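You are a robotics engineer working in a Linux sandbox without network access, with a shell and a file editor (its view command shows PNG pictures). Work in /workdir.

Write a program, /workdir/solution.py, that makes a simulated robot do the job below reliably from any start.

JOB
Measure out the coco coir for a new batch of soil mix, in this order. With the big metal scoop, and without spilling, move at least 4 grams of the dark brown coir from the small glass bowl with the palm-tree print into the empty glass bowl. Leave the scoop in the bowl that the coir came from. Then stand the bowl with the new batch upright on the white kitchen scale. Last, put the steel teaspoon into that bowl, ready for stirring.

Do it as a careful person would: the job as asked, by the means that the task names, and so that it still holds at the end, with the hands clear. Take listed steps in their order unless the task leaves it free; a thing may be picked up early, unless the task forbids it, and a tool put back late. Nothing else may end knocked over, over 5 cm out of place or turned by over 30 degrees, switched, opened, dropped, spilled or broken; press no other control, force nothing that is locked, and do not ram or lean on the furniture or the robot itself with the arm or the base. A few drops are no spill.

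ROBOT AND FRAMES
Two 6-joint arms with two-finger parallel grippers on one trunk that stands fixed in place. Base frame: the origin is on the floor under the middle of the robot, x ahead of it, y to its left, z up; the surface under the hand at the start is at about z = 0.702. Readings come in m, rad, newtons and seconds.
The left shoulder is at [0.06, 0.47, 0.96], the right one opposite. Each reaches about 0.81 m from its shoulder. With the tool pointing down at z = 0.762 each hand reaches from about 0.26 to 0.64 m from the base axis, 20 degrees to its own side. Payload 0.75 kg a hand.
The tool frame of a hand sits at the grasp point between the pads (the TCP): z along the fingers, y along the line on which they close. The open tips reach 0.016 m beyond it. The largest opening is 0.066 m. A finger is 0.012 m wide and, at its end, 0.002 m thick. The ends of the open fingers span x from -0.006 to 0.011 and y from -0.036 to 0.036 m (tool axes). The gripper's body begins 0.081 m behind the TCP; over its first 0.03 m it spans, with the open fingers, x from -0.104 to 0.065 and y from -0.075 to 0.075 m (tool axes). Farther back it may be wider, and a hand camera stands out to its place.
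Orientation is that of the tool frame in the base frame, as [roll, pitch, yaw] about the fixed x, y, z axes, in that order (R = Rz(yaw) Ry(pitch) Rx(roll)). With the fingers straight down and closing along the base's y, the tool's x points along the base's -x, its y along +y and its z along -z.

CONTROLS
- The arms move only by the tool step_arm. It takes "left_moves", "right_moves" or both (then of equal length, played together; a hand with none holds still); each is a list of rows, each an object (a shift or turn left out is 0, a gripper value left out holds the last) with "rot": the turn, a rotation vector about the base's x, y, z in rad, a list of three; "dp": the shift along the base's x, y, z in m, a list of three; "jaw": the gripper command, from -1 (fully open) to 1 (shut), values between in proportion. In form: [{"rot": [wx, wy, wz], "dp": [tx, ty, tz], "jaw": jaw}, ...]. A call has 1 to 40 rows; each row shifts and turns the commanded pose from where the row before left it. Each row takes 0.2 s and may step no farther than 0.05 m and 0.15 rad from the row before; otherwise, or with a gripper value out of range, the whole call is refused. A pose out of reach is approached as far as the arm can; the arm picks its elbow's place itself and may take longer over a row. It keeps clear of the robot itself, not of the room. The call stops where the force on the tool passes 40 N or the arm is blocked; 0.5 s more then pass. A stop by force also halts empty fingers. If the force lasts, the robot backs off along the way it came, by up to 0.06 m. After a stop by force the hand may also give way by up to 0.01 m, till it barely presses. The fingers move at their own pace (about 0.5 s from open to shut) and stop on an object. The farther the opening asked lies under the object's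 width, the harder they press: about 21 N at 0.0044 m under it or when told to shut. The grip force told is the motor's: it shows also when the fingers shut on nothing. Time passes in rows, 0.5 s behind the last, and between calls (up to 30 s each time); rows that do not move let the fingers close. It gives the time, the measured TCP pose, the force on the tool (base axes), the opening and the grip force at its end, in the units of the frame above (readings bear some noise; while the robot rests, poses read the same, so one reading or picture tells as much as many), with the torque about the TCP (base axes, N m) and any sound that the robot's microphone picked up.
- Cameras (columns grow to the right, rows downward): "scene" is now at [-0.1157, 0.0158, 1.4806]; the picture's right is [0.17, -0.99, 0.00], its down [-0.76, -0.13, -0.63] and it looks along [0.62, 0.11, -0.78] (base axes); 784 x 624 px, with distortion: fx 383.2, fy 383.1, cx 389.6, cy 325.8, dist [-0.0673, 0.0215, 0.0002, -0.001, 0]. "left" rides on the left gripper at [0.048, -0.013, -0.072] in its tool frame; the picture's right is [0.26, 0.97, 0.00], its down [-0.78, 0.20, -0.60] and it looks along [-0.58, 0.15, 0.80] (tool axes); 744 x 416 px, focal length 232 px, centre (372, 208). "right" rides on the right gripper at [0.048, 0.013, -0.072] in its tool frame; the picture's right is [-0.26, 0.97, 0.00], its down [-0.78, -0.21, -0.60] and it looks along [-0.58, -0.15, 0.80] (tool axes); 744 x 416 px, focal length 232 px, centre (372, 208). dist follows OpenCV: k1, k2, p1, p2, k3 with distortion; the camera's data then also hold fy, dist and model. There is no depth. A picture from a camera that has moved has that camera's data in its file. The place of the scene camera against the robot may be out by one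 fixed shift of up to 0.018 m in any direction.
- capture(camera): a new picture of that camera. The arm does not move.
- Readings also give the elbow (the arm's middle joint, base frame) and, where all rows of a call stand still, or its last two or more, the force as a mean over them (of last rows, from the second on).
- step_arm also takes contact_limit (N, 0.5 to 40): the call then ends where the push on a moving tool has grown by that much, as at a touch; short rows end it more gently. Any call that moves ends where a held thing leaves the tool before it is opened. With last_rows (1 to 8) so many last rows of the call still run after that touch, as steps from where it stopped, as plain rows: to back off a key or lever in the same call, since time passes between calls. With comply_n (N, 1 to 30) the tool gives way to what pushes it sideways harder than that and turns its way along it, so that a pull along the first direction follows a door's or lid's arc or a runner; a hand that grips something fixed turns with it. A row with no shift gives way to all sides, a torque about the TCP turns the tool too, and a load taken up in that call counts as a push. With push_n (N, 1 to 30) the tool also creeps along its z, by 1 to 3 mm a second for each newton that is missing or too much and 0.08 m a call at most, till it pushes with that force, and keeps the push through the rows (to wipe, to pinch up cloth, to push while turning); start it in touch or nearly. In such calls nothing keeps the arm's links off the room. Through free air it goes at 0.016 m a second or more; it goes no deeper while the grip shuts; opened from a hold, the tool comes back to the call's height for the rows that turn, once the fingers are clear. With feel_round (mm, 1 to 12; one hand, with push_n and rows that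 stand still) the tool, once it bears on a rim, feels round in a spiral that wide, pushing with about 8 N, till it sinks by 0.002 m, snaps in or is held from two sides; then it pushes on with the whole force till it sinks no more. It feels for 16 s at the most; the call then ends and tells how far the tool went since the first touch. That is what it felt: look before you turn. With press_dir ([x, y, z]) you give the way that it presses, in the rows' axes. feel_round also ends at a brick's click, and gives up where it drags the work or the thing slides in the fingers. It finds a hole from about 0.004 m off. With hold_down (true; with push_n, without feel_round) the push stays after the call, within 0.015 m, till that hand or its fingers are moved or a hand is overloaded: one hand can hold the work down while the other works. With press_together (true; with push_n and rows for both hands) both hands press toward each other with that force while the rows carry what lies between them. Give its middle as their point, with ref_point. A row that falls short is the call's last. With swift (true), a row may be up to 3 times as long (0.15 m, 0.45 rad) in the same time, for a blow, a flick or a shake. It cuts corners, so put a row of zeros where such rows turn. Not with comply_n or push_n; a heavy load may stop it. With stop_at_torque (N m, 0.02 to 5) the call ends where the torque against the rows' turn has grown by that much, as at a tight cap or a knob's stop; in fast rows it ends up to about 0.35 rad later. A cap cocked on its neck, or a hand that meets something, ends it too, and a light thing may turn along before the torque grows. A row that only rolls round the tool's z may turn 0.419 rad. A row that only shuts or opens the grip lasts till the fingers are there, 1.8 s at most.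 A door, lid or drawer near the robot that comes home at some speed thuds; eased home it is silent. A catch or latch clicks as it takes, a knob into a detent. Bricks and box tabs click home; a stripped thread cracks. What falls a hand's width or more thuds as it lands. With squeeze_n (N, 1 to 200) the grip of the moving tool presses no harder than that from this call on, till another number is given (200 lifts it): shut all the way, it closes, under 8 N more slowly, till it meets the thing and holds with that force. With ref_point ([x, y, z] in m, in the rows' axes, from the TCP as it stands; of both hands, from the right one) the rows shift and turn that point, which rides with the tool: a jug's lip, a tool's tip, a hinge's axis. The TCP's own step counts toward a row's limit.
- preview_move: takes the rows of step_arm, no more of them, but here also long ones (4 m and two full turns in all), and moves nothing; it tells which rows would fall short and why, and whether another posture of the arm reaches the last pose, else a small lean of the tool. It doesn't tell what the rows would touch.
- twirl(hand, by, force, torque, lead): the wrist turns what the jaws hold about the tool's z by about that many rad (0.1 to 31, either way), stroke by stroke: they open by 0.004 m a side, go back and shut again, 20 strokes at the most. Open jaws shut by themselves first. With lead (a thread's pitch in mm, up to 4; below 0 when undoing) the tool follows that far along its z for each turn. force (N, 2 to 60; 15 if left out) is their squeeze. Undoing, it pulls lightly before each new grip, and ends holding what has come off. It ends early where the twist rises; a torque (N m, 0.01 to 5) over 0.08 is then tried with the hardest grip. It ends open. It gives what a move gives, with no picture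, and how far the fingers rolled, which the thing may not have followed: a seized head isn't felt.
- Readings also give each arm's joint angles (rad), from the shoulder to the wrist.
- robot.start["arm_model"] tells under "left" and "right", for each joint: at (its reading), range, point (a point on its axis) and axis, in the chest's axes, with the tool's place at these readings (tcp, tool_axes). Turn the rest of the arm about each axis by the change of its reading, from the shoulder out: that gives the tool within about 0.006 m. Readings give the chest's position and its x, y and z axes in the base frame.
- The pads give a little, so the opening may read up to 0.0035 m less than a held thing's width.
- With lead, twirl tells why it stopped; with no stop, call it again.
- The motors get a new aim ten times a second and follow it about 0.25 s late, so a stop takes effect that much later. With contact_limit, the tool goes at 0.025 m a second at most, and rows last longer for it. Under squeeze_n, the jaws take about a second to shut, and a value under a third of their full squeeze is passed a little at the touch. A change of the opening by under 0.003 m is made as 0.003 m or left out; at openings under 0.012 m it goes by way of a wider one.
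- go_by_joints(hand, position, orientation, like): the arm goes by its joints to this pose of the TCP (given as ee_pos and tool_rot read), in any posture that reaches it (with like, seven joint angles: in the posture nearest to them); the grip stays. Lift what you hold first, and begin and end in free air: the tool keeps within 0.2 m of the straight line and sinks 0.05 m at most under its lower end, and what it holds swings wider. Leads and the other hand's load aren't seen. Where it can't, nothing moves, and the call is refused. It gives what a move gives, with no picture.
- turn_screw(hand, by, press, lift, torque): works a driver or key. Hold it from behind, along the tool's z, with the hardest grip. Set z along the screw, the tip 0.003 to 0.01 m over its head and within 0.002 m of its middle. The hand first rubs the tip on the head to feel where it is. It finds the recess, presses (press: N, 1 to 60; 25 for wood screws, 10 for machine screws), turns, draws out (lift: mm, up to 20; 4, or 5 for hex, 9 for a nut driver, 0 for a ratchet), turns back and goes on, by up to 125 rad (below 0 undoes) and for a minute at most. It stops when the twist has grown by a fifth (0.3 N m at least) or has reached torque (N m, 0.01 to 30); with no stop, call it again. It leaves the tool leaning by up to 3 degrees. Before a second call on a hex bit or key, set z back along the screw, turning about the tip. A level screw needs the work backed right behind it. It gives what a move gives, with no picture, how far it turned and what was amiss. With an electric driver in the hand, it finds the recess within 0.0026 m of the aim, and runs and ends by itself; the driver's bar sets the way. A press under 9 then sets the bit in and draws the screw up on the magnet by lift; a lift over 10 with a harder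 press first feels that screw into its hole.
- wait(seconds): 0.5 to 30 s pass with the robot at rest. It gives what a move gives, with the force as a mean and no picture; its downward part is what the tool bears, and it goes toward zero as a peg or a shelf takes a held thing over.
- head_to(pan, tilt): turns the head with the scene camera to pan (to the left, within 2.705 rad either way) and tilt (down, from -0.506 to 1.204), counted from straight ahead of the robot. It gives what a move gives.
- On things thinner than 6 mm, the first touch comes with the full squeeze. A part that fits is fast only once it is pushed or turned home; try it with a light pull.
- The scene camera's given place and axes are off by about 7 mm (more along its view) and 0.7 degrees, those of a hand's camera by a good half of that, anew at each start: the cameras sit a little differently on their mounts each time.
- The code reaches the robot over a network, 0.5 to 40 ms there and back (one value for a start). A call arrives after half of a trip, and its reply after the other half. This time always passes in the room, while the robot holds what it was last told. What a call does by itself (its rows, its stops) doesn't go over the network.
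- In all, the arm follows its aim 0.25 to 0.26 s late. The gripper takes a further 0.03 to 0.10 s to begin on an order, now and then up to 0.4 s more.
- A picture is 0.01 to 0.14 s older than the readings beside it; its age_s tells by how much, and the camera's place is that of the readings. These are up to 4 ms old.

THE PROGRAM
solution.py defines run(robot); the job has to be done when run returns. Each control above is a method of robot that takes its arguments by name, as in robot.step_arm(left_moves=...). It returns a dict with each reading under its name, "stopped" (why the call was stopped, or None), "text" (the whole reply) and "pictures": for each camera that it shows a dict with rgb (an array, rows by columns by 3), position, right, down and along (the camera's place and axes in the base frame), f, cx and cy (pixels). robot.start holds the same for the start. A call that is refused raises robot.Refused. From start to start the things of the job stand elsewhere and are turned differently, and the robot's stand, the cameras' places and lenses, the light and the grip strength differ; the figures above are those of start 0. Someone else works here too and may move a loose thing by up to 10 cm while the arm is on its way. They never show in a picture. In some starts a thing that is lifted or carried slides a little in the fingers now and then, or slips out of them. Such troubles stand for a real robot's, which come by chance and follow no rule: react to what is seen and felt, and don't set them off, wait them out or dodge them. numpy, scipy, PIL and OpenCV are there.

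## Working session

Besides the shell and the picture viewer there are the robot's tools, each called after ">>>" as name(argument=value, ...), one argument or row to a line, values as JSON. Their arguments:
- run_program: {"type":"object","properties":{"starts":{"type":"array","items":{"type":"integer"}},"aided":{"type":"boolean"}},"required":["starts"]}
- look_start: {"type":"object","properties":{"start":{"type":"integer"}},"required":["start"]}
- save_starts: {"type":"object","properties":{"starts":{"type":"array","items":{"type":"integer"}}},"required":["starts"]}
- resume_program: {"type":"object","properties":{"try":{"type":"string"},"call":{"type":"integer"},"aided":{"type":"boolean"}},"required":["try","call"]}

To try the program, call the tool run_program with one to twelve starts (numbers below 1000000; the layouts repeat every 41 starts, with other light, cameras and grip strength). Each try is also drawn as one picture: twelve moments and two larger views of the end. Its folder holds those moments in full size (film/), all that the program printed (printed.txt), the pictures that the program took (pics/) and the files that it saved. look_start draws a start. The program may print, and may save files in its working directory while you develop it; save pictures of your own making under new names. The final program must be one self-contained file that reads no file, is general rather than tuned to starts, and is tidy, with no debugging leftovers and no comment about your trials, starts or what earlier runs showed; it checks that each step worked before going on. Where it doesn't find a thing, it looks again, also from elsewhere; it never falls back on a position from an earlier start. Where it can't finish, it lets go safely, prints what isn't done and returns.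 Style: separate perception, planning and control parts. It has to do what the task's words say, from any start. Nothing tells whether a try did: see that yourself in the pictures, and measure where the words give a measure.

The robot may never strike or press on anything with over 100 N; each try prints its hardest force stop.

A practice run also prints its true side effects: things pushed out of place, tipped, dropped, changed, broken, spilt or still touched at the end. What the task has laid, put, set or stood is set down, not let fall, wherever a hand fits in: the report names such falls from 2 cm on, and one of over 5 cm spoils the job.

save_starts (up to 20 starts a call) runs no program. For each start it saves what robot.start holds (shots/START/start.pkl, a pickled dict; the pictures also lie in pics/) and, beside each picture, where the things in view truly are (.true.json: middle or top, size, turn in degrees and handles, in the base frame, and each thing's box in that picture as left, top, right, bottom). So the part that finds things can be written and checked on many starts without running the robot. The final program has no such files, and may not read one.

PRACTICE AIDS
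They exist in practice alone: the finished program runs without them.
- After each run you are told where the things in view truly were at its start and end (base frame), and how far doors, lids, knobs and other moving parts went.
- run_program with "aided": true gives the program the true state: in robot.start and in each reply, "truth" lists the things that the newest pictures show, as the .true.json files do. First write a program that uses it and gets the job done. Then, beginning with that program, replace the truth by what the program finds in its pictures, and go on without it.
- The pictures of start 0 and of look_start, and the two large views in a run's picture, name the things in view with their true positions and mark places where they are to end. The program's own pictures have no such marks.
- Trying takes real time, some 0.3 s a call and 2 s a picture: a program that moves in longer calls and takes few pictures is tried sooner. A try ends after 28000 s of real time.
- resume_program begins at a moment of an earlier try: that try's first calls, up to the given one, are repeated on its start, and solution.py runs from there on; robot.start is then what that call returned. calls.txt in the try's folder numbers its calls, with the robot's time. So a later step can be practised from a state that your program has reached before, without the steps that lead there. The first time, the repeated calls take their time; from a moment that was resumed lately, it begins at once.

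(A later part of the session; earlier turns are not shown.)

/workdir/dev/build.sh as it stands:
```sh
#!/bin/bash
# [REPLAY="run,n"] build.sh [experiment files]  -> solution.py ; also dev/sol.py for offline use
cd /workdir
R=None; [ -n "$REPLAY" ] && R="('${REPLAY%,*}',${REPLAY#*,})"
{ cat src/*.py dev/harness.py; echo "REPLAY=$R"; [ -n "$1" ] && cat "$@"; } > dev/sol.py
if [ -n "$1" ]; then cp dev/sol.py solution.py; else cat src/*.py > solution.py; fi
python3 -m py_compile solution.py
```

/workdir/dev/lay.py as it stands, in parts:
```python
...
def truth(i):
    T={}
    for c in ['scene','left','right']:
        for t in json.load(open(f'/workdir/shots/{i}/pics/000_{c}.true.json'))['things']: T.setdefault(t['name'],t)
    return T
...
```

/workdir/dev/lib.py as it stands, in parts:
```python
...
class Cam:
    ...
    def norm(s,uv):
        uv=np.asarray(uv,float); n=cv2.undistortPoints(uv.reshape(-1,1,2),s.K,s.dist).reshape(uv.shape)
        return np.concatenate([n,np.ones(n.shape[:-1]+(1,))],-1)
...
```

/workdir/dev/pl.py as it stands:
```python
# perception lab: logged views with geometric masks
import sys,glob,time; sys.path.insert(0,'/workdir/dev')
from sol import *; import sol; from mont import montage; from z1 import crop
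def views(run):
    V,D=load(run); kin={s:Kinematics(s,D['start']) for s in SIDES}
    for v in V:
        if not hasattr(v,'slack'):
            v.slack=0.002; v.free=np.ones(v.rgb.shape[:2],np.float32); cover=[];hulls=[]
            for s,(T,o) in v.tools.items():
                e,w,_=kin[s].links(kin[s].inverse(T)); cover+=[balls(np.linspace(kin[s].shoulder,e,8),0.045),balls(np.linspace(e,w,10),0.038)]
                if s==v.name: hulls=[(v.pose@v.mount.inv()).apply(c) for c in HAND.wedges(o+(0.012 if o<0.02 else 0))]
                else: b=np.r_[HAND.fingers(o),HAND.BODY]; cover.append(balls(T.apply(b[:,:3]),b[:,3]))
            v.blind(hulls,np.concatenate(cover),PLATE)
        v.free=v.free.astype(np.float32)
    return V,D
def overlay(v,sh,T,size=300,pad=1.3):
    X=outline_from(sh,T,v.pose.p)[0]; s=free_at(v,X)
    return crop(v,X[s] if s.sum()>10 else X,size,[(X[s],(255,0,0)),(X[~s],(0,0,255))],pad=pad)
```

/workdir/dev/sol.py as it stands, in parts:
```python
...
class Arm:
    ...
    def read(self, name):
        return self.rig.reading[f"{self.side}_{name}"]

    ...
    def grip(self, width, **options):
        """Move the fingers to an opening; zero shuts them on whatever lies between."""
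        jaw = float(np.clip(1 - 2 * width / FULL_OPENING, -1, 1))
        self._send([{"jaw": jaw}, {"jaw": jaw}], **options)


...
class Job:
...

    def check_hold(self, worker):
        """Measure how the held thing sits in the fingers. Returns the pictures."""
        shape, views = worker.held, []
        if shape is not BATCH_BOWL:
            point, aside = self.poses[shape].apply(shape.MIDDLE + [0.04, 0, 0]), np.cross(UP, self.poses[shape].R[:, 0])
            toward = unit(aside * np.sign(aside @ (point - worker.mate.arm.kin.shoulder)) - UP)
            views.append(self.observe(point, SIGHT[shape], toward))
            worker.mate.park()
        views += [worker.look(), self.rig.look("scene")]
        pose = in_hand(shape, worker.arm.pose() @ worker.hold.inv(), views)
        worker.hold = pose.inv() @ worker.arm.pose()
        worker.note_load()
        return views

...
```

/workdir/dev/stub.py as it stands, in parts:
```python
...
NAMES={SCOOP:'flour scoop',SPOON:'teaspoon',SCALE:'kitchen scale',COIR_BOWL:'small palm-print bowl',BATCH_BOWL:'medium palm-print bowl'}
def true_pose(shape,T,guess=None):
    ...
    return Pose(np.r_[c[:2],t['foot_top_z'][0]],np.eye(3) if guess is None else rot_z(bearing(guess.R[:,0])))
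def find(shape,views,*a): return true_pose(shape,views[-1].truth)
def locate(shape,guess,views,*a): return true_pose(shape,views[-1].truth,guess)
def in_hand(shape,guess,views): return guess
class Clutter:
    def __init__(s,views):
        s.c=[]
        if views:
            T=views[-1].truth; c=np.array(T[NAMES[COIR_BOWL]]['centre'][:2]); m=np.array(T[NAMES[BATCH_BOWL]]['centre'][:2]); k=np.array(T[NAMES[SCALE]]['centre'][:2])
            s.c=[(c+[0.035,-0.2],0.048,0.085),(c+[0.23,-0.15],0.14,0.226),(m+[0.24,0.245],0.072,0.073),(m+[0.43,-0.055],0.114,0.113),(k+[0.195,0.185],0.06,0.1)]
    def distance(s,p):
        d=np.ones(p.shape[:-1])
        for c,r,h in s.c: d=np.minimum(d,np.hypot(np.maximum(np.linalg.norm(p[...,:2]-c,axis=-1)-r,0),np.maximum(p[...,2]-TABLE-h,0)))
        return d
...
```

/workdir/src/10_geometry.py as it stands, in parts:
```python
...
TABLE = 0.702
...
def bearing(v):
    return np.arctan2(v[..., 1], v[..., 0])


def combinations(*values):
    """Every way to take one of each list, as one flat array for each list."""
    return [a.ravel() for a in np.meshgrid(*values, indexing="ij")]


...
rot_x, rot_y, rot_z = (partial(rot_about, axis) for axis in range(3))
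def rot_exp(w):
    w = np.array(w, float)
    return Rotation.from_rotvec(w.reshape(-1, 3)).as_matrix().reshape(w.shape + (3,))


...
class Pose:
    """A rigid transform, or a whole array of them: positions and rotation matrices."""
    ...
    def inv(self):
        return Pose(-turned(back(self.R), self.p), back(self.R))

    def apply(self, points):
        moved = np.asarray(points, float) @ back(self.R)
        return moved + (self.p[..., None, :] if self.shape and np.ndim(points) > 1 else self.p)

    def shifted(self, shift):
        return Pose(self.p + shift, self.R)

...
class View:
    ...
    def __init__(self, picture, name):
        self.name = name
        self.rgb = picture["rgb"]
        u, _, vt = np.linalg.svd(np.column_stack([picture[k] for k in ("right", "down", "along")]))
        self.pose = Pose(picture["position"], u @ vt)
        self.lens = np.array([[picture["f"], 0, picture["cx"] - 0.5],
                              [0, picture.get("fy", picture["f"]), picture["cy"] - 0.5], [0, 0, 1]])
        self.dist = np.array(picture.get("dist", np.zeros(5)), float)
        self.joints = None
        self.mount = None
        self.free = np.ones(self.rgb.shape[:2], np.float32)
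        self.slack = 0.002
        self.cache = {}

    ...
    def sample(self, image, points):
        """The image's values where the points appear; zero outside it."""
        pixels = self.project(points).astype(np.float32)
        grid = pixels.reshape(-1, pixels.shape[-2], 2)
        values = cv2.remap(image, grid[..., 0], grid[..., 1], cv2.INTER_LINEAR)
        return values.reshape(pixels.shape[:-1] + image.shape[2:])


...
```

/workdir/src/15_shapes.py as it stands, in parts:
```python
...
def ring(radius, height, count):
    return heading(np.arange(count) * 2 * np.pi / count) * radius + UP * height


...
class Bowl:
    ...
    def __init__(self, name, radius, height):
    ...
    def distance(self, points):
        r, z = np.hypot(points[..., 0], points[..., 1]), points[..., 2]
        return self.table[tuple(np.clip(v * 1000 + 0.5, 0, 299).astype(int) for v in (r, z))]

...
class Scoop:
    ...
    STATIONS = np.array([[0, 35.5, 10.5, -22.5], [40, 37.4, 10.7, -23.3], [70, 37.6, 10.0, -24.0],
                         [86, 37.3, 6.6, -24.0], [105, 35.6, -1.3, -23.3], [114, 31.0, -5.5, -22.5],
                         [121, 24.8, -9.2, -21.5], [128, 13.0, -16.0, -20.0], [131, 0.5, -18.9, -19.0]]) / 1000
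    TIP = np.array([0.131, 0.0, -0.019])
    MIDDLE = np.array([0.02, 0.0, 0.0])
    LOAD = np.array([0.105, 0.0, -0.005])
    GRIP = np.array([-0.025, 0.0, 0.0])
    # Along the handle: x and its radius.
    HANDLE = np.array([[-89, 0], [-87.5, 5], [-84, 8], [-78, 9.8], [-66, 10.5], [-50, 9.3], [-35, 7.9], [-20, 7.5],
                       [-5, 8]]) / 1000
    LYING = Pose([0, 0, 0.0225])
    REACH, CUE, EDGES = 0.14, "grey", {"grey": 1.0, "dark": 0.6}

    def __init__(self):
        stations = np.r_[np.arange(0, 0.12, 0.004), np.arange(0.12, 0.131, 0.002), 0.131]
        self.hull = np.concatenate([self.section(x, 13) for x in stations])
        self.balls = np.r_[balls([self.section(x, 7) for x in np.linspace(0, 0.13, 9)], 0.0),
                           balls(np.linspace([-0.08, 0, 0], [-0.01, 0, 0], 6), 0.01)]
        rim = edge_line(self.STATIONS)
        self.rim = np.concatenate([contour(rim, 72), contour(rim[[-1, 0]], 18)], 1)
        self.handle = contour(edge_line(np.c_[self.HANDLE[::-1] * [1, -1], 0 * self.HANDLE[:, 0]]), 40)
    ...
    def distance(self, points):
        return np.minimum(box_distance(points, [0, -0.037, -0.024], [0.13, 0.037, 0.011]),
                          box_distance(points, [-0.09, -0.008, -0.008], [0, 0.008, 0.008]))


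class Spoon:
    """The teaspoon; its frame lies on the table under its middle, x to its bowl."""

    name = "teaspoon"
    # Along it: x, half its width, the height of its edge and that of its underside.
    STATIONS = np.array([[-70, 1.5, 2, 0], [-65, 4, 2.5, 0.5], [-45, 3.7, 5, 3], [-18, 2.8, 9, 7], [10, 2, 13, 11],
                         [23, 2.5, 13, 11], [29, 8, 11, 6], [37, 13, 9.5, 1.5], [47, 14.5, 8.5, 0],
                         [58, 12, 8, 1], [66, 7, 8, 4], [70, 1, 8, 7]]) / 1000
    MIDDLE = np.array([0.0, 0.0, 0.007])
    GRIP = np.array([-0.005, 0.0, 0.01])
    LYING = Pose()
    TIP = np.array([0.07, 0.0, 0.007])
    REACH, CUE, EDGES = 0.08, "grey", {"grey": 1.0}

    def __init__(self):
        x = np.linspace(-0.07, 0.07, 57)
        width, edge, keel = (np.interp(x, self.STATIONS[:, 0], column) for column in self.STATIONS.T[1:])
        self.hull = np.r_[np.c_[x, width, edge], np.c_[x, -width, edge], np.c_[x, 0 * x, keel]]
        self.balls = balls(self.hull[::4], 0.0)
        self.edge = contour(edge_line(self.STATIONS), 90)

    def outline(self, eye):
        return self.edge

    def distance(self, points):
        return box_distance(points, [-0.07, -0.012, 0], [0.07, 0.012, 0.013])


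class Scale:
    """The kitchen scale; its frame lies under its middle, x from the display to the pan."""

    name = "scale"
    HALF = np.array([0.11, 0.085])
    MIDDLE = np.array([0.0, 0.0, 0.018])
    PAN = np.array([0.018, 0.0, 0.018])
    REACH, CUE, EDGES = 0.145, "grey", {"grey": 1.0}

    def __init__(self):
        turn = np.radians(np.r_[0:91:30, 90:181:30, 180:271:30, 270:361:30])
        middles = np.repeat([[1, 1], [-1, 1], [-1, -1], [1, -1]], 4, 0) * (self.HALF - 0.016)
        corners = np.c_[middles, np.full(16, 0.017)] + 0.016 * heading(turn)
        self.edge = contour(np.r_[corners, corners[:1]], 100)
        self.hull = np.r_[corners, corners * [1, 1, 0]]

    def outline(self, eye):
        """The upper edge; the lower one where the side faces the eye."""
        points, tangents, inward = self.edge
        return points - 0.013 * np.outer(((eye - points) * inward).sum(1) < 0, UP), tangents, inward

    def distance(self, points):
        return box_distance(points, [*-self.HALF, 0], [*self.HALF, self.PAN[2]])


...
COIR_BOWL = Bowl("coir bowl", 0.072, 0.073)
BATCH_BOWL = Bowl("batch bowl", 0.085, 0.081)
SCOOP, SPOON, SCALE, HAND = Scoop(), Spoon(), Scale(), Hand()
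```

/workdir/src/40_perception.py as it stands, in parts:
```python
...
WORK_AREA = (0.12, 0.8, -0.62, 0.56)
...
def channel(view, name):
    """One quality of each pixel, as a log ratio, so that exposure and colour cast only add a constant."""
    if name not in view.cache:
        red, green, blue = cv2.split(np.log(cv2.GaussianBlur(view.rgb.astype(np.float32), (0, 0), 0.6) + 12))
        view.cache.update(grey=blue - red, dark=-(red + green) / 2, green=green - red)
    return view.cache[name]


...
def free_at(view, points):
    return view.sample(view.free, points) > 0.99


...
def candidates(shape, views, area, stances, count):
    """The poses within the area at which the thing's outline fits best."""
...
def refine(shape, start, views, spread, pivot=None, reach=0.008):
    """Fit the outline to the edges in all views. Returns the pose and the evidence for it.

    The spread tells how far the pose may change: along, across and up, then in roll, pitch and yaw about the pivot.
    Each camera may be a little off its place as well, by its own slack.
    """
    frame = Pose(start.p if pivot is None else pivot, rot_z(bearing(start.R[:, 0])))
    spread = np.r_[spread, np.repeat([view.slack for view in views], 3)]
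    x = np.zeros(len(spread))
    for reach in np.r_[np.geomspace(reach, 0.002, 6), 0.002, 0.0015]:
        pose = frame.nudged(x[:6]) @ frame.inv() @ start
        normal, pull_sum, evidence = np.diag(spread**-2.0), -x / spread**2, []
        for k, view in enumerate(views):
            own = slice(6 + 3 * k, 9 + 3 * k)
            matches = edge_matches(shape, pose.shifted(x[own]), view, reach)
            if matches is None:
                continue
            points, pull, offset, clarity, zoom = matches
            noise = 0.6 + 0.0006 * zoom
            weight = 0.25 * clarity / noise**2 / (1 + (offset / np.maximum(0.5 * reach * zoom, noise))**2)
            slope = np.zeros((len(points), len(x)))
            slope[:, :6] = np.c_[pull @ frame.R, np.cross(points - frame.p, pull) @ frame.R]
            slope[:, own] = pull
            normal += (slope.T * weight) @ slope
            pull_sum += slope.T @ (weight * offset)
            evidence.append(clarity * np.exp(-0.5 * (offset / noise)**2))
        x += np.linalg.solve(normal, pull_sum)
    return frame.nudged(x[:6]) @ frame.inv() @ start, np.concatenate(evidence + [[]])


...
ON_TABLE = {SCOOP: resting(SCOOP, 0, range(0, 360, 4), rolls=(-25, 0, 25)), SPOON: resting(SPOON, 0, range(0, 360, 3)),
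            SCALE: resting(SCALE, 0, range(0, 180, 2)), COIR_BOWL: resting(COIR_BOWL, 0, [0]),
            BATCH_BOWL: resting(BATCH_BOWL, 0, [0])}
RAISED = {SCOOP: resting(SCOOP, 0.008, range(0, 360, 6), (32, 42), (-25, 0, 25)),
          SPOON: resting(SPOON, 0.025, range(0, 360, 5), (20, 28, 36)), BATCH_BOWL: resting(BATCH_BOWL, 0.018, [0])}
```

View /workdir/view/m1.png

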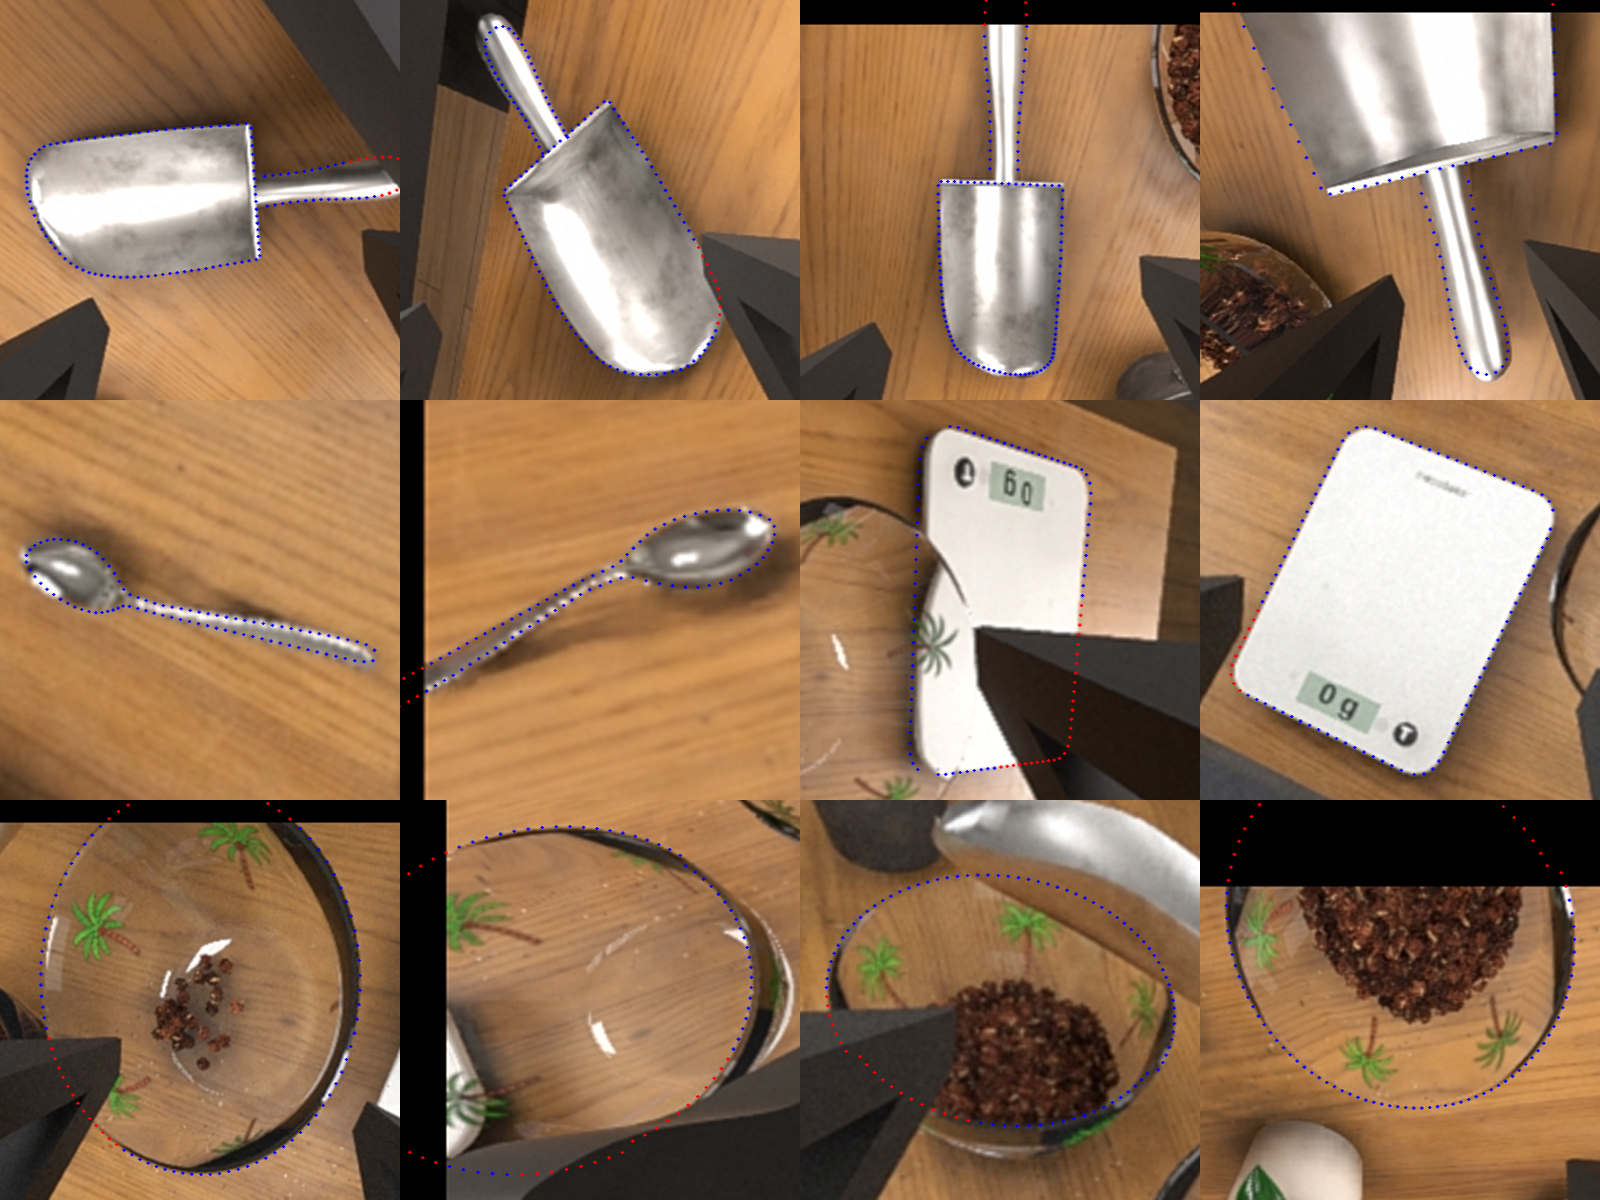

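```bash
cd /workdir; export OMP_NUM_THREADS=1 OPENBLAS_NUM_THREADS=1; cat >> src/40_perception.py <<'E'
LOOSE = [0.015, 0.015, 0.006, 0.4, 0.15, 0.2]
SPREAD = {SCOOP: [0.02, 0.02, 0.001, 0.4, 0.02, 0.2], SPOON: [0.02, 0.02, 0.0005, 0.02, 0.005, 0.2],
          SCALE: [0.02, 0.02, 0.0005, 0.002, 0.002, 0.1], COIR_BOWL: [0.02, 0.02, 0.0005, 0.002, 0.002, 1e-6]}
SPREAD[BATCH_BOWL] = SPREAD[COIR_BOWL]
# The share of an outline that chance edges may cover, and the least share that counts as the thing.
CHANCE = {SCOOP: (0.2, 0.35), SPOON: (0.15, 0.25), SCALE: (0.2, 0.3), COIR_BOWL: (0.1, 0.2), BATCH_BOWL: (0.1, 0.2)}


def share_of(points, views, test):
    """The share of the points that pass a test of their colour, over all views that show them."""
    passed = [test(partial(lambda name: view.sample(channel(view, name), points)))[free_at(view, points)] for view in views]
    return np.concatenate(passed + [[0]]).mean()


def likeness(shape, pose, views):
    """From 0 to 1, how well the colours suit the thing: palms on the bowls, steel or white for the rest."""
    if isinstance(shape, Bowl):
        wall = np.concatenate([ring(shape.radius * 0.95, shape.height * level, 60) for level in (0.62, 0.7, 0.78)])
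        return min(share_of(pose.apply(wall), views, lambda colour: colour("green") > 0.05) / 0.08, 1)
    return min(share_of(pose.apply(shape.FACE), views, lambda colour: colour("grey") > -0.45) / 0.6, 1)


def facing_scale(pose, views):
    """The scale's pose, turned round if its display and key show at the far end."""
    ends = [np.column_stack(combinations(sign * np.linspace(0.075, 0.095, 4), np.linspace(-0.06, 0.06, 25), [0.018]))
            for sign in (-1, 1)]
    marks = np.zeros(2)
    for view in views:
        for k, end in enumerate(ends):
            darkness = view.sample(channel(view, "dark"), pose.apply(end))[free_at(view, pose.apply(end))]
            marks[k] += np.abs(darkness - np.median(darkness)).sum() if len(darkness) > 50 else 0
    return pose if marks[0] >= marks[1] else pose @ Pose(R=rot_z(np.pi))


def best_fit(shape, starts, views):
    """The best fit from these starts, each a pose with its spread; None if none of them is the thing."""
    chance, least = CHANCE[shape]
    best, most = None, 4.0
    for start, spread in starts:
        pose, evidence = refine(shape, start, views, spread)
        worth = (evidence * likeness(shape, pose, views) - chance).sum()
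        if worth > most and evidence.mean() > least:
            best, most = pose, worth
    return best


def find(shape, views, area=WORK_AREA, raised=False):
    """Where the views show a thing at rest within the area, or None."""
    starts = [(pose, SPREAD[shape]) for pose in candidates(shape, views, np.array(area), ON_TABLE[shape], 6)]
    if raised:
        spread = SPREAD[shape] if shape is BATCH_BOWL else LOOSE
        starts += [(pose, spread) for pose in candidates(shape, views, np.array(area), RAISED[shape], 6)]
    pose = best_fit(shape, starts, views)
    return facing_scale(pose, views) if shape is SCALE and pose else pose


def locate(shape, guess, views):
    """Where the views show a thing at rest that was last known at the guess, or None."""
    raised = shape in RAISED and guess.apply(shape.hull)[:, 2].min() > TABLE + 0.004
    pose = find(shape, views, np.repeat(guess.p[:2], 2) + 0.13 * np.array([-1, 1, -1, 1]), raised)
    if pose is None:
        return None
    turn = bearing(guess.R[:, 0]) - bearing(pose.R[:, 0])
    if shape is SCALE:
        return pose @ Pose(R=rot_z(np.pi * np.round(turn / np.pi)))
    return pose @ Pose(R=rot_z(turn)) if isinstance(shape, Bowl) else pose


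def in_hand(shape, guess, grip, views):
    """The pose of a held thing, which may have turned about the grip's middle or slid in the fingers; or None."""
    if shape is SCOOP:
        pitch, roll = combinations(np.radians([0, -12, 12, 24]), np.radians([0, -15, 15]))
        starts = Pose(grip.p, guess.R @ rot_y(pitch) @ rot_x(roll)) @ Pose(grip.p, guess.R).inv() @ guess
    else:
        turns = np.radians([[0, 0, 0], [6, 0, 0], [-6, 0, 0], [0, 8, 0], [0, -8, 0], [6, 8, 0], [-6, 8, 0], [6, -8, 0], [-6, -8, 0]])
        starts = grip @ Pose(R=rot_exp(turns)) @ grip.inv() @ guess
    fits = [refine(shape, starts[k], views, [0.006, 0.004, 0.004, 0.15, 0.15, 0.06], grip.p) for k in range(starts.shape[0])]
    chance, least = CHANCE[shape]
    pose, evidence = max(fits, key=lambda fit: (fit[1] - chance).sum())
    return pose if evidence.size > 20 and evidence.mean() > least else None
E
python3 - <<'E'
s=open('/workdir/src/15_shapes.py').read()
def rep(a,b):
    global s
    assert s.count(a)==1,(a,s.count(a)); s=s.replace(a,b)
rep("[[-89, 0], [-87.5, 5], [-84, 8], [-78, 9.8], [-66, 10.5]","[[-91, 0], [-89.5, 5], [-86, 8], [-80, 9.8], [-68, 10.5]")
rep('''    REACH, CUE, EDGES = 0.14, "grey", {"grey": 1.0, "dark": 0.6}
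''','''    FACE = np.column_stack(combinations(np.linspace(0.02, 0.1, 6), [-0.015, 0, 0.015], [-0.01]))
    REACH, CUE, EDGES = 0.14, "grey", {"grey": 1.0, "dark": 0.6}
''')
rep('''    REACH, CUE, EDGES = 0.08, "grey", {"grey": 1.0}
''','''    FACE = STATIONS[1:-1, :3] * [1, 0, 1]
    REACH, CUE, EDGES = 0.08, "grey", {"grey": 1.0}
''')
rep('''    REACH, CUE, EDGES = 0.145, "grey", {"grey": 1.0}
''','''    FACE = np.column_stack(combinations(np.linspace(-0.1, 0.1, 6), np.linspace(-0.075, 0.075, 5), [0.018]))
    REACH, CUE, EDGES = 0.145, "grey", {"grey": 1.0}
''')
open('/workdir/src/15_shapes.py','w').write(s)
s=open('/workdir/src/40_perception.py').read()
rep("np.repeat([view.slack for view in views], 3)]","np.concatenate([view.slack for view in views])]")
rep("test(partial(lambda name: view.sample(channel(view, name), points)))[free_at(view, points)] for view in views]","view.sample(channel(view, name), points)[free_at(view, points)] > level for view in views]")
rep('''def share_of(points, views, test):
    """The share of the points that pass a test of their colour, over all views that show them."""''','''def share_of(points, views, name, level):
    """The share of the points that have more than that level of a quality, over all views that show them."""''')
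rep('lambda colour: colour("green") > 0.05','"green", 0.05'); rep('lambda colour: colour("grey") > -0.45','"grey", -0.45')
open('/workdir/src/40_perception.py','w').write(s)
s=open('/workdir/src/10_geometry.py').read()
rep("self.slack = 0.002","self.slack = np.full(3, 0.002)")
open('/workdir/src/10_geometry.py','w').write(s)
s=open('/workdir/dev/stub.py').read()
i=s.index('def find('); open('/workdir/dev/truth.py','w').write(s[:i])
open('/workdir/dev/dummy.py','w').write('class Clutter:\n    def __init__(s,*a): pass\n    def distance(s,p): return np.ones(p.shape[:-1])\n')
E
sed -i 's/v.slack=0.002;/v.slack=np.full(3,0.002);/' dev/pl.py; dev/build.sh dev/truth.py dev/dummy.py; cat > dev/p3.py <<'E'
# replay of the look groups of aided runs: locate / in_hand against truth
from pl import *
LOG=[]
def best_fit2(shape,starts,views):
    R=[]
    for st,sp in starts:
        p,e=refine(shape,st,views,sp); R.append((p,e,likeness(shape,p,views)))
    LOG.append(R)
    chance,least=CHANCE[shape]; p,e,l=max(R,key=lambda r:(r[1]*r[2]-chance).sum())
    return p if (e*l-chance).sum()>4 and e.mean()>least else None
sol.best_fit=best_fit2
for run in sys.argv[1:]:
    V,D=views(run); print(run); lines=open(f'/workdir/runs/{run}/out.txt').read().split('\n')
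    off=np.mean([refine(sh,true_pose(sh,V[16].truth),V[:17],SPREAD[sh],reach=0.015)[0].p-true_pose(sh,V[16].truth).p for sh in (SCALE,BATCH_BOWL,COIR_BOWL)],0)*[1,1,0]
    def test(tag,sh,vs):
        T=true_pose(sh,vs[-1].truth).shifted(off); t0=time.time(); p=locate(sh,T,vs); R=LOG[-1]; ch=CHANCE[sh][0]
        good=[r for r in R if np.linalg.norm(r[0].apply(sh.MIDDLE)-T.apply(sh.MIDDLE))<0.015]; bad=[r for r in R if not any(r is g for g in good)]
        f=lambda rs:(lambda r:f"{r[1].mean() if len(r[1]) else 0:.2f}x{r[2]:.1f}/{len(r[1]):3d}={(r[1]*r[2]-ch).sum():3.0f}")(max(rs,key=lambda r:(r[1]*r[2]-ch).sum())) if rs else '   none       '
        d='NONE' if p is None else str(np.round((p.apply(sh.MIDDLE)-T.apply(sh.MIDDLE))*1000).astype(int))
        print(f"  v{V.index(vs[0])} {tag:5s} {sh.name[:6]:6s} good {f(good)} bad {f(bad)} {d} {time.time()-t0:.1f}s")
    S={s.name:s for s in NAMES}; done=set()
    for l in lines:
        if not l.startswith('['): continue
        k=int(l.split()[1][1:]); what=l.split('] ')[1]
        if what.startswith('inspect') and k+3<=len(V):
            sh=S[what[8:]]
            if sum(1 for d in done if d[0] is sh)<4: done.add((sh,k)); test('insp',sh,V[k:k+3])
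            if sh is BATCH_BOWL: test('+',SCALE,V[k:k+3])
        if what.startswith('grasp'): V[k].slack=np.array([.0003,.0003,.002]); test('hover',S[what[6:]],V[k:k+2])
        if what.startswith('check_hold'):
            vs=V[k:k+3] if V[k+1].name!='scene' else V[k:k+2]; T=vs[-1].truth; tool=vs[-1].tools['right'][0]
            if vs[-2].name=='right': 
                sh=min((COIR_BOWL,BATCH_BOWL),key=lambda b:np.linalg.norm(true_pose(b,T).p[:2]-true_pose(SCOOP,T).apply(SCOOP.LOAD)[:2])); test('hold',sh,vs)
            else: test('hold',SCALE if len(vs)==2 else BATCH_BOWL,vs)
E
cd dev; (python3 p3.py 017_start34 017_start7 > /tmp/a.txt & python3 p3.py 017_start40 017_start22 > /tmp/b.txt; wait); cat /tmp/a.txt /tmp/b.txt
```

```text
017_start34
  v17 insp  scoop  good 0.63x1.0/306=131 bad 0.27x1.0/352= 26 [-4  0  2] 0.5s
  v20 hover scoop  good 0.64x1.0/151= 66 bad 0.30x1.0/142= 14 [-4  2  2] 0.4s
  v22 insp  scoop  good 0.57x1.0/358=134 bad 0.31x1.0/338= 36 [-6  1  2] 0.5s
  v25 hover scoop  good 0.56x1.0/111= 40 bad 0.20x1.0/ 78= -0 [-7  1  2] 0.4s
  v27 hold  coir b good 0.17x1.0/102=  7 bad 0.09x1.0/173= -2 NONE 0.1s
  v32 hold  batch  good 0.35x0.1/175=-11 bad 0.06x0.0/101=-10 NONE 0.1s
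  v37 hold  coir b good 0.18x0.5/122= -1 bad 0.10x0.8/132= -3 NONE 0.1s
  v42 hold  batch  good 0.34x0.1/175=-13 bad 0.10x0.0/139=-14 NONE 0.1s
  v47 hold  coir b good 0.20x0.7/138=  5 bad 0.09x0.8/175= -5 NONE 0.1s
  v50 insp  scoop  good 0.39x1.0/283= 54 bad 0.18x1.0/283= -5 [-6 -1  2] 1.5s
  v53 insp  batch  good 0.51x0.9/276= 95 bad 0.11x0.4/194=-12 [0 0 0] 0.1s
  v53 +     scale  good 0.67x1.0/196= 92 bad 0.40x1.0/215= 44 [2 1 0] 0.2s
  v56 hover batch  good 0.50x0.7/131= 34 bad 0.08x0.4/153=-11 [ 0 -1  0] 0.1s
  v58 hold  scale  good 0.69x1.0/ 94= 46 bad 0.36x1.0/123= 20 [2 1 0] 0.1s
  v60 hold  scale  good 0.66x1.0/103= 48 bad 0.36x1.0/136= 22 [2 1 0] 0.1s
  v62 insp  batch  good 0.55x1.0/198= 88 bad 0.30x1.0/190= 39 [2 0 0] 0.2s
  v62 +     scale  good 0.51x1.0/182= 57 bad 0.24x1.0/184=  8 [2 0 0] 0.2s
  v65 insp  teaspo good 0.51x1.0/270= 98 bad 0.26x0.9/234= 19 [ 1 -2  0] 0.2s
  v68 hover teaspo good 0.53x1.0/167= 64 bad 0.31x1.0/117= 18 [ 0 -2  0] 0.2s
  v70 hold  batch  good 0.46x0.5/211= 32 bad 0.30x0.4/216=  3 [1 0 0] 0.3s
  v73 insp  teaspo good    none        bad 0.22x1.0/243= 17 NONE 0.6s
017_start7
  v17 insp  scoop  good 0.56x1.0/348=124 bad 0.29x1.0/287= 26 [1 1 3] 0.5s
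  v20 hover scoop  good 0.56x1.0/160= 57 bad 0.25x1.0/159=  8 [1 2 3] 0.3s
  v22 hold  coir b good 0.21x0.7/128=  6 bad 0.10x0.3/122= -9 [-1  2  0] 0.1s
  v27 hold  batch  good 0.34x0.5/140=  7 bad 0.11x0.3/131= -9 [ 1 -1  0] 0.1s
  v32 hold  coir b good 0.15x0.6/124= -2 bad 0.10x0.6/188= -7 NONE 0.1s
  v37 hold  batch  good 0.31x0.5/138=  6 bad 0.08x0.2/123=-11 [1 0 0] 0.1s
  v42 hold  coir b good 0.16x0.4/120= -5 bad 0.10x0.7/196= -7 NONE 0.1s
  v45 insp  scoop  good    none        bad 0.16x0.9/384=-22 NONE 0.5s
  v48 insp  batch  good 0.57x0.5/241= 46 bad 0.12x0.2/ 71= -6 [ 1 -1  0] 0.1s
  v48 +     scale  good 0.60x1.0/253=102 bad 0.35x1.0/242= 37 [0 2 0] 0.2s
  v51 hover batch  good 0.40x0.4/128=  9 bad 0.02x0.4/106=-10 [ 0 -1  0] 0.1s
  v53 hold  scale  good 0.70x1.0/137= 69 bad 0.42x1.0/137= 30 [2 1 0] 0.1s
  v55 hold  scale  good 0.64x1.0/130= 57 bad 0.42x1.0/130= 28 [4 1 0] 0.1s
  v57 insp  batch  good 0.52x0.7/275= 79 bad 0.30x0.6/284= 21 [ 0 -1  0] 0.3s
  v57 +     scale  good 0.51x1.0/251= 77 bad 0.26x1.0/259= 14 [1 1 0] 0.2s
  v60 insp  teaspo good 0.48x1.0/270= 89 bad 0.23x0.9/255= 12 [-1  1  0] 0.2s
  v63 hover teaspo good 0.58x1.0/ 92= 40 bad 0.21x1.0/ 93=  5 [1 1 0] 0.1s
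  v65 insp  teaspo good 0.51x1.0/270= 97 bad 0.26x1.0/234= 26 [0 1 0] 0.2s
  v68 hover teaspo good 0.48x1.0/144= 48 bad 0.26x1.0/133= 15 [1 0 0] 0.2s
  v70 hold  batch  good 0.40x0.9/219= 62 bad 0.19x0.6/223=  4 [-1  0  0] 0.2s
  v73 insp  teaspo good 0.23x1.0/270= 22 bad 0.18x1.0/246=  7 NONE 0.6s
017_start40
  v17 insp  scoop  good 0.62x1.0/274=115 bad 0.30x1.0/266= 26 [ 1 -2  2] 0.5s
  v20 hover scoop  good 0.64x1.0/104= 46 bad 0.25x1.0/115=  6 [ 2 -2  2] 0.4s
  v22 insp  scoop  good 0.60x1.0/303=122 bad 0.33x1.0/249= 33 [4 0 2] 0.5s
  v25 hover scoop  good 0.61x1.0/177= 73 bad 0.41x1.0/118= 25 [ 6 -1  2] 0.4s
  v27 insp  scoop  good 0.58x1.0/239= 91 bad 0.31x1.0/247= 27 [6 1 2] 0.5s
  v30 hover scoop  good 0.61x1.0/198= 81 bad 0.37x1.0/174= 29 [7 0 2] 0.4s
  v32 hold  coir b good 0.33x0.4/216=  9 bad 0.04x1.0/193=-12 [2 0 0] 0.1s
  v37 hold  batch  good 0.37x0.4/202= 13 bad 0.08x0.0/152=-15 [1 0 0] 0.2s
  v42 hold  coir b good 0.30x0.2/215= -7 bad 0.09x0.7/228= -8 NONE 0.1s
  v47 hold  batch  good 0.41x0.4/202= 14 bad 0.09x0.1/139=-13 [1 1 0] 0.1s
  v52 hold  coir b good 0.26x0.5/229=  5 bad 0.09x0.0/202=-20 [2 1 0] 0.2s
  v55 insp  scoop  good    none        bad 0.23x1.0/291=  8 NONE 0.5s
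  v58 insp  batch  good 0.57x1.0/275=129 bad 0.08x0.2/181=-15 [0 0 0] 0.2s
  v58 +     scale  good 0.71x1.0/112= 58 bad 0.43x1.0/122= 28 [-1  1  0] 0.2s
  v61 hover batch  good 0.52x0.8/126= 41 bad 0.04x0.5/126=-10 [0 0 0] 0.1s
  v63 hold  scale  good 0.74x1.0/ 86= 47 bad 0.53x1.0/ 92= 31 [-1  0  0] 0.1s
  v65 hold  scale  good 0.65x1.0/ 84= 37 bad 0.44x1.0/ 97= 23 [-1  0  0] 0.1s
  v67 insp  batch  good 0.62x1.0/203=106 bad 0.32x1.0/197= 43 [0 0 0] 0.3s
  v67 +     scale  good 0.38x1.0/133= 23 bad 0.25x1.0/166=  9 [-1  0  0] 0.1s
  v70 insp  teaspo good 0.59x1.0/180= 80 bad 0.28x0.9/140= 16 [0 2 0] 0.2s
  v73 hover teaspo good 0.36x0.8/139= 18 bad 0.16x0.9/125= -1 [12 -3  0] 0.2s
  v75 insp  teaspo good 0.39x1.0/270= 64 bad 0.21x1.0/216= 13 [0 1 0] 0.2s
  v78 hover teaspo good 0.41x1.0/166= 43 bad 0.36x1.0/ 77= 16 [-1  1  0] 0.1s
  v80 hold  batch  good 0.37x1.0/189= 51 bad 0.25x1.0/204= 30 [0 1 0] 0.2s
  v83 insp  teaspo good    none        bad 0.25x1.0/179= 18 [25 95 11] 0.6s
017_start22
  v17 insp  scoop  good 0.57x1.0/279=104 bad 0.26x1.0/333= 21 [-2  1  3] 0.5s
  v20 hover scoop  good 0.55x1.0/124= 43 bad 0.14x1.0/ 85= -5 [-1  1  2] 0.4s
  v22 hold  coir b good 0.10x0.1/100= -9 bad 0.14x0.2/116= -8 NONE 0.1s
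  v27 hold  batch  good 0.36x1.0/159= 42 bad 0.08x0.3/123=-10 [ 0 -1  0] 0.1s
  v32 hold  coir b good 0.18x0.3/109= -5 bad 0.06x1.0/ 70= -3 NONE 0.1s
  v37 hold  batch  good 0.34x1.0/157= 38 bad 0.08x0.2/125=-10 [ 0 -1  0] 0.1s
  v42 hold  coir b good 0.18x0.5/109= -0 bad 0.08x1.0/ 89= -1 NONE 0.1s
  v45 insp  scoop  good    none        bad 0.20x1.0/240=  0 NONE 0.4s
  v48 insp  batch  good 0.55x1.0/276=125 bad 0.14x0.4/158= -8 [0 0 0] 0.1s
  v48 +     scale  good 0.68x1.0/255=123 bad 0.35x1.0/258= 40 [-1  2  0] 0.2s
  v51 hover batch  good 0.51x1.0/130= 54 bad 0.05x0.1/110=-10 [0 0 0] 0.1s
  v53 hold  scale  good 0.65x1.0/119= 53 bad 0.38x1.0/120= 22 [0 1 0] 0.1s
  v55 hold  scale  good 0.56x1.0/137= 50 bad 0.32x1.0/137= 17 [0 1 0] 0.1s
  v57 insp  batch  good 0.61x1.0/237=122 bad 0.32x1.0/239= 52 [-1  0  0] 0.2s
  v57 +     scale  good 0.53x1.0/234= 78 bad 0.30x1.0/246= 25 [0 1 0] 0.2s
  v60 insp  teaspo good 0.56x1.0/180= 74 bad 0.24x1.0/126= 11 [-2  1  0] 0.2s
  v63 hover teaspo good 0.60x1.0/ 98= 44 bad 0.27x1.0/113= 14 [-3  0  0] 0.1s
  v65 hold  batch  good 0.43x0.8/230= 55 bad 0.33x0.7/231= 35 [-1  0  0] 0.2s
  v68 insp  teaspo good    none        bad 0.34x1.0/228= 44 [117  40  -6] 0.6s
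```

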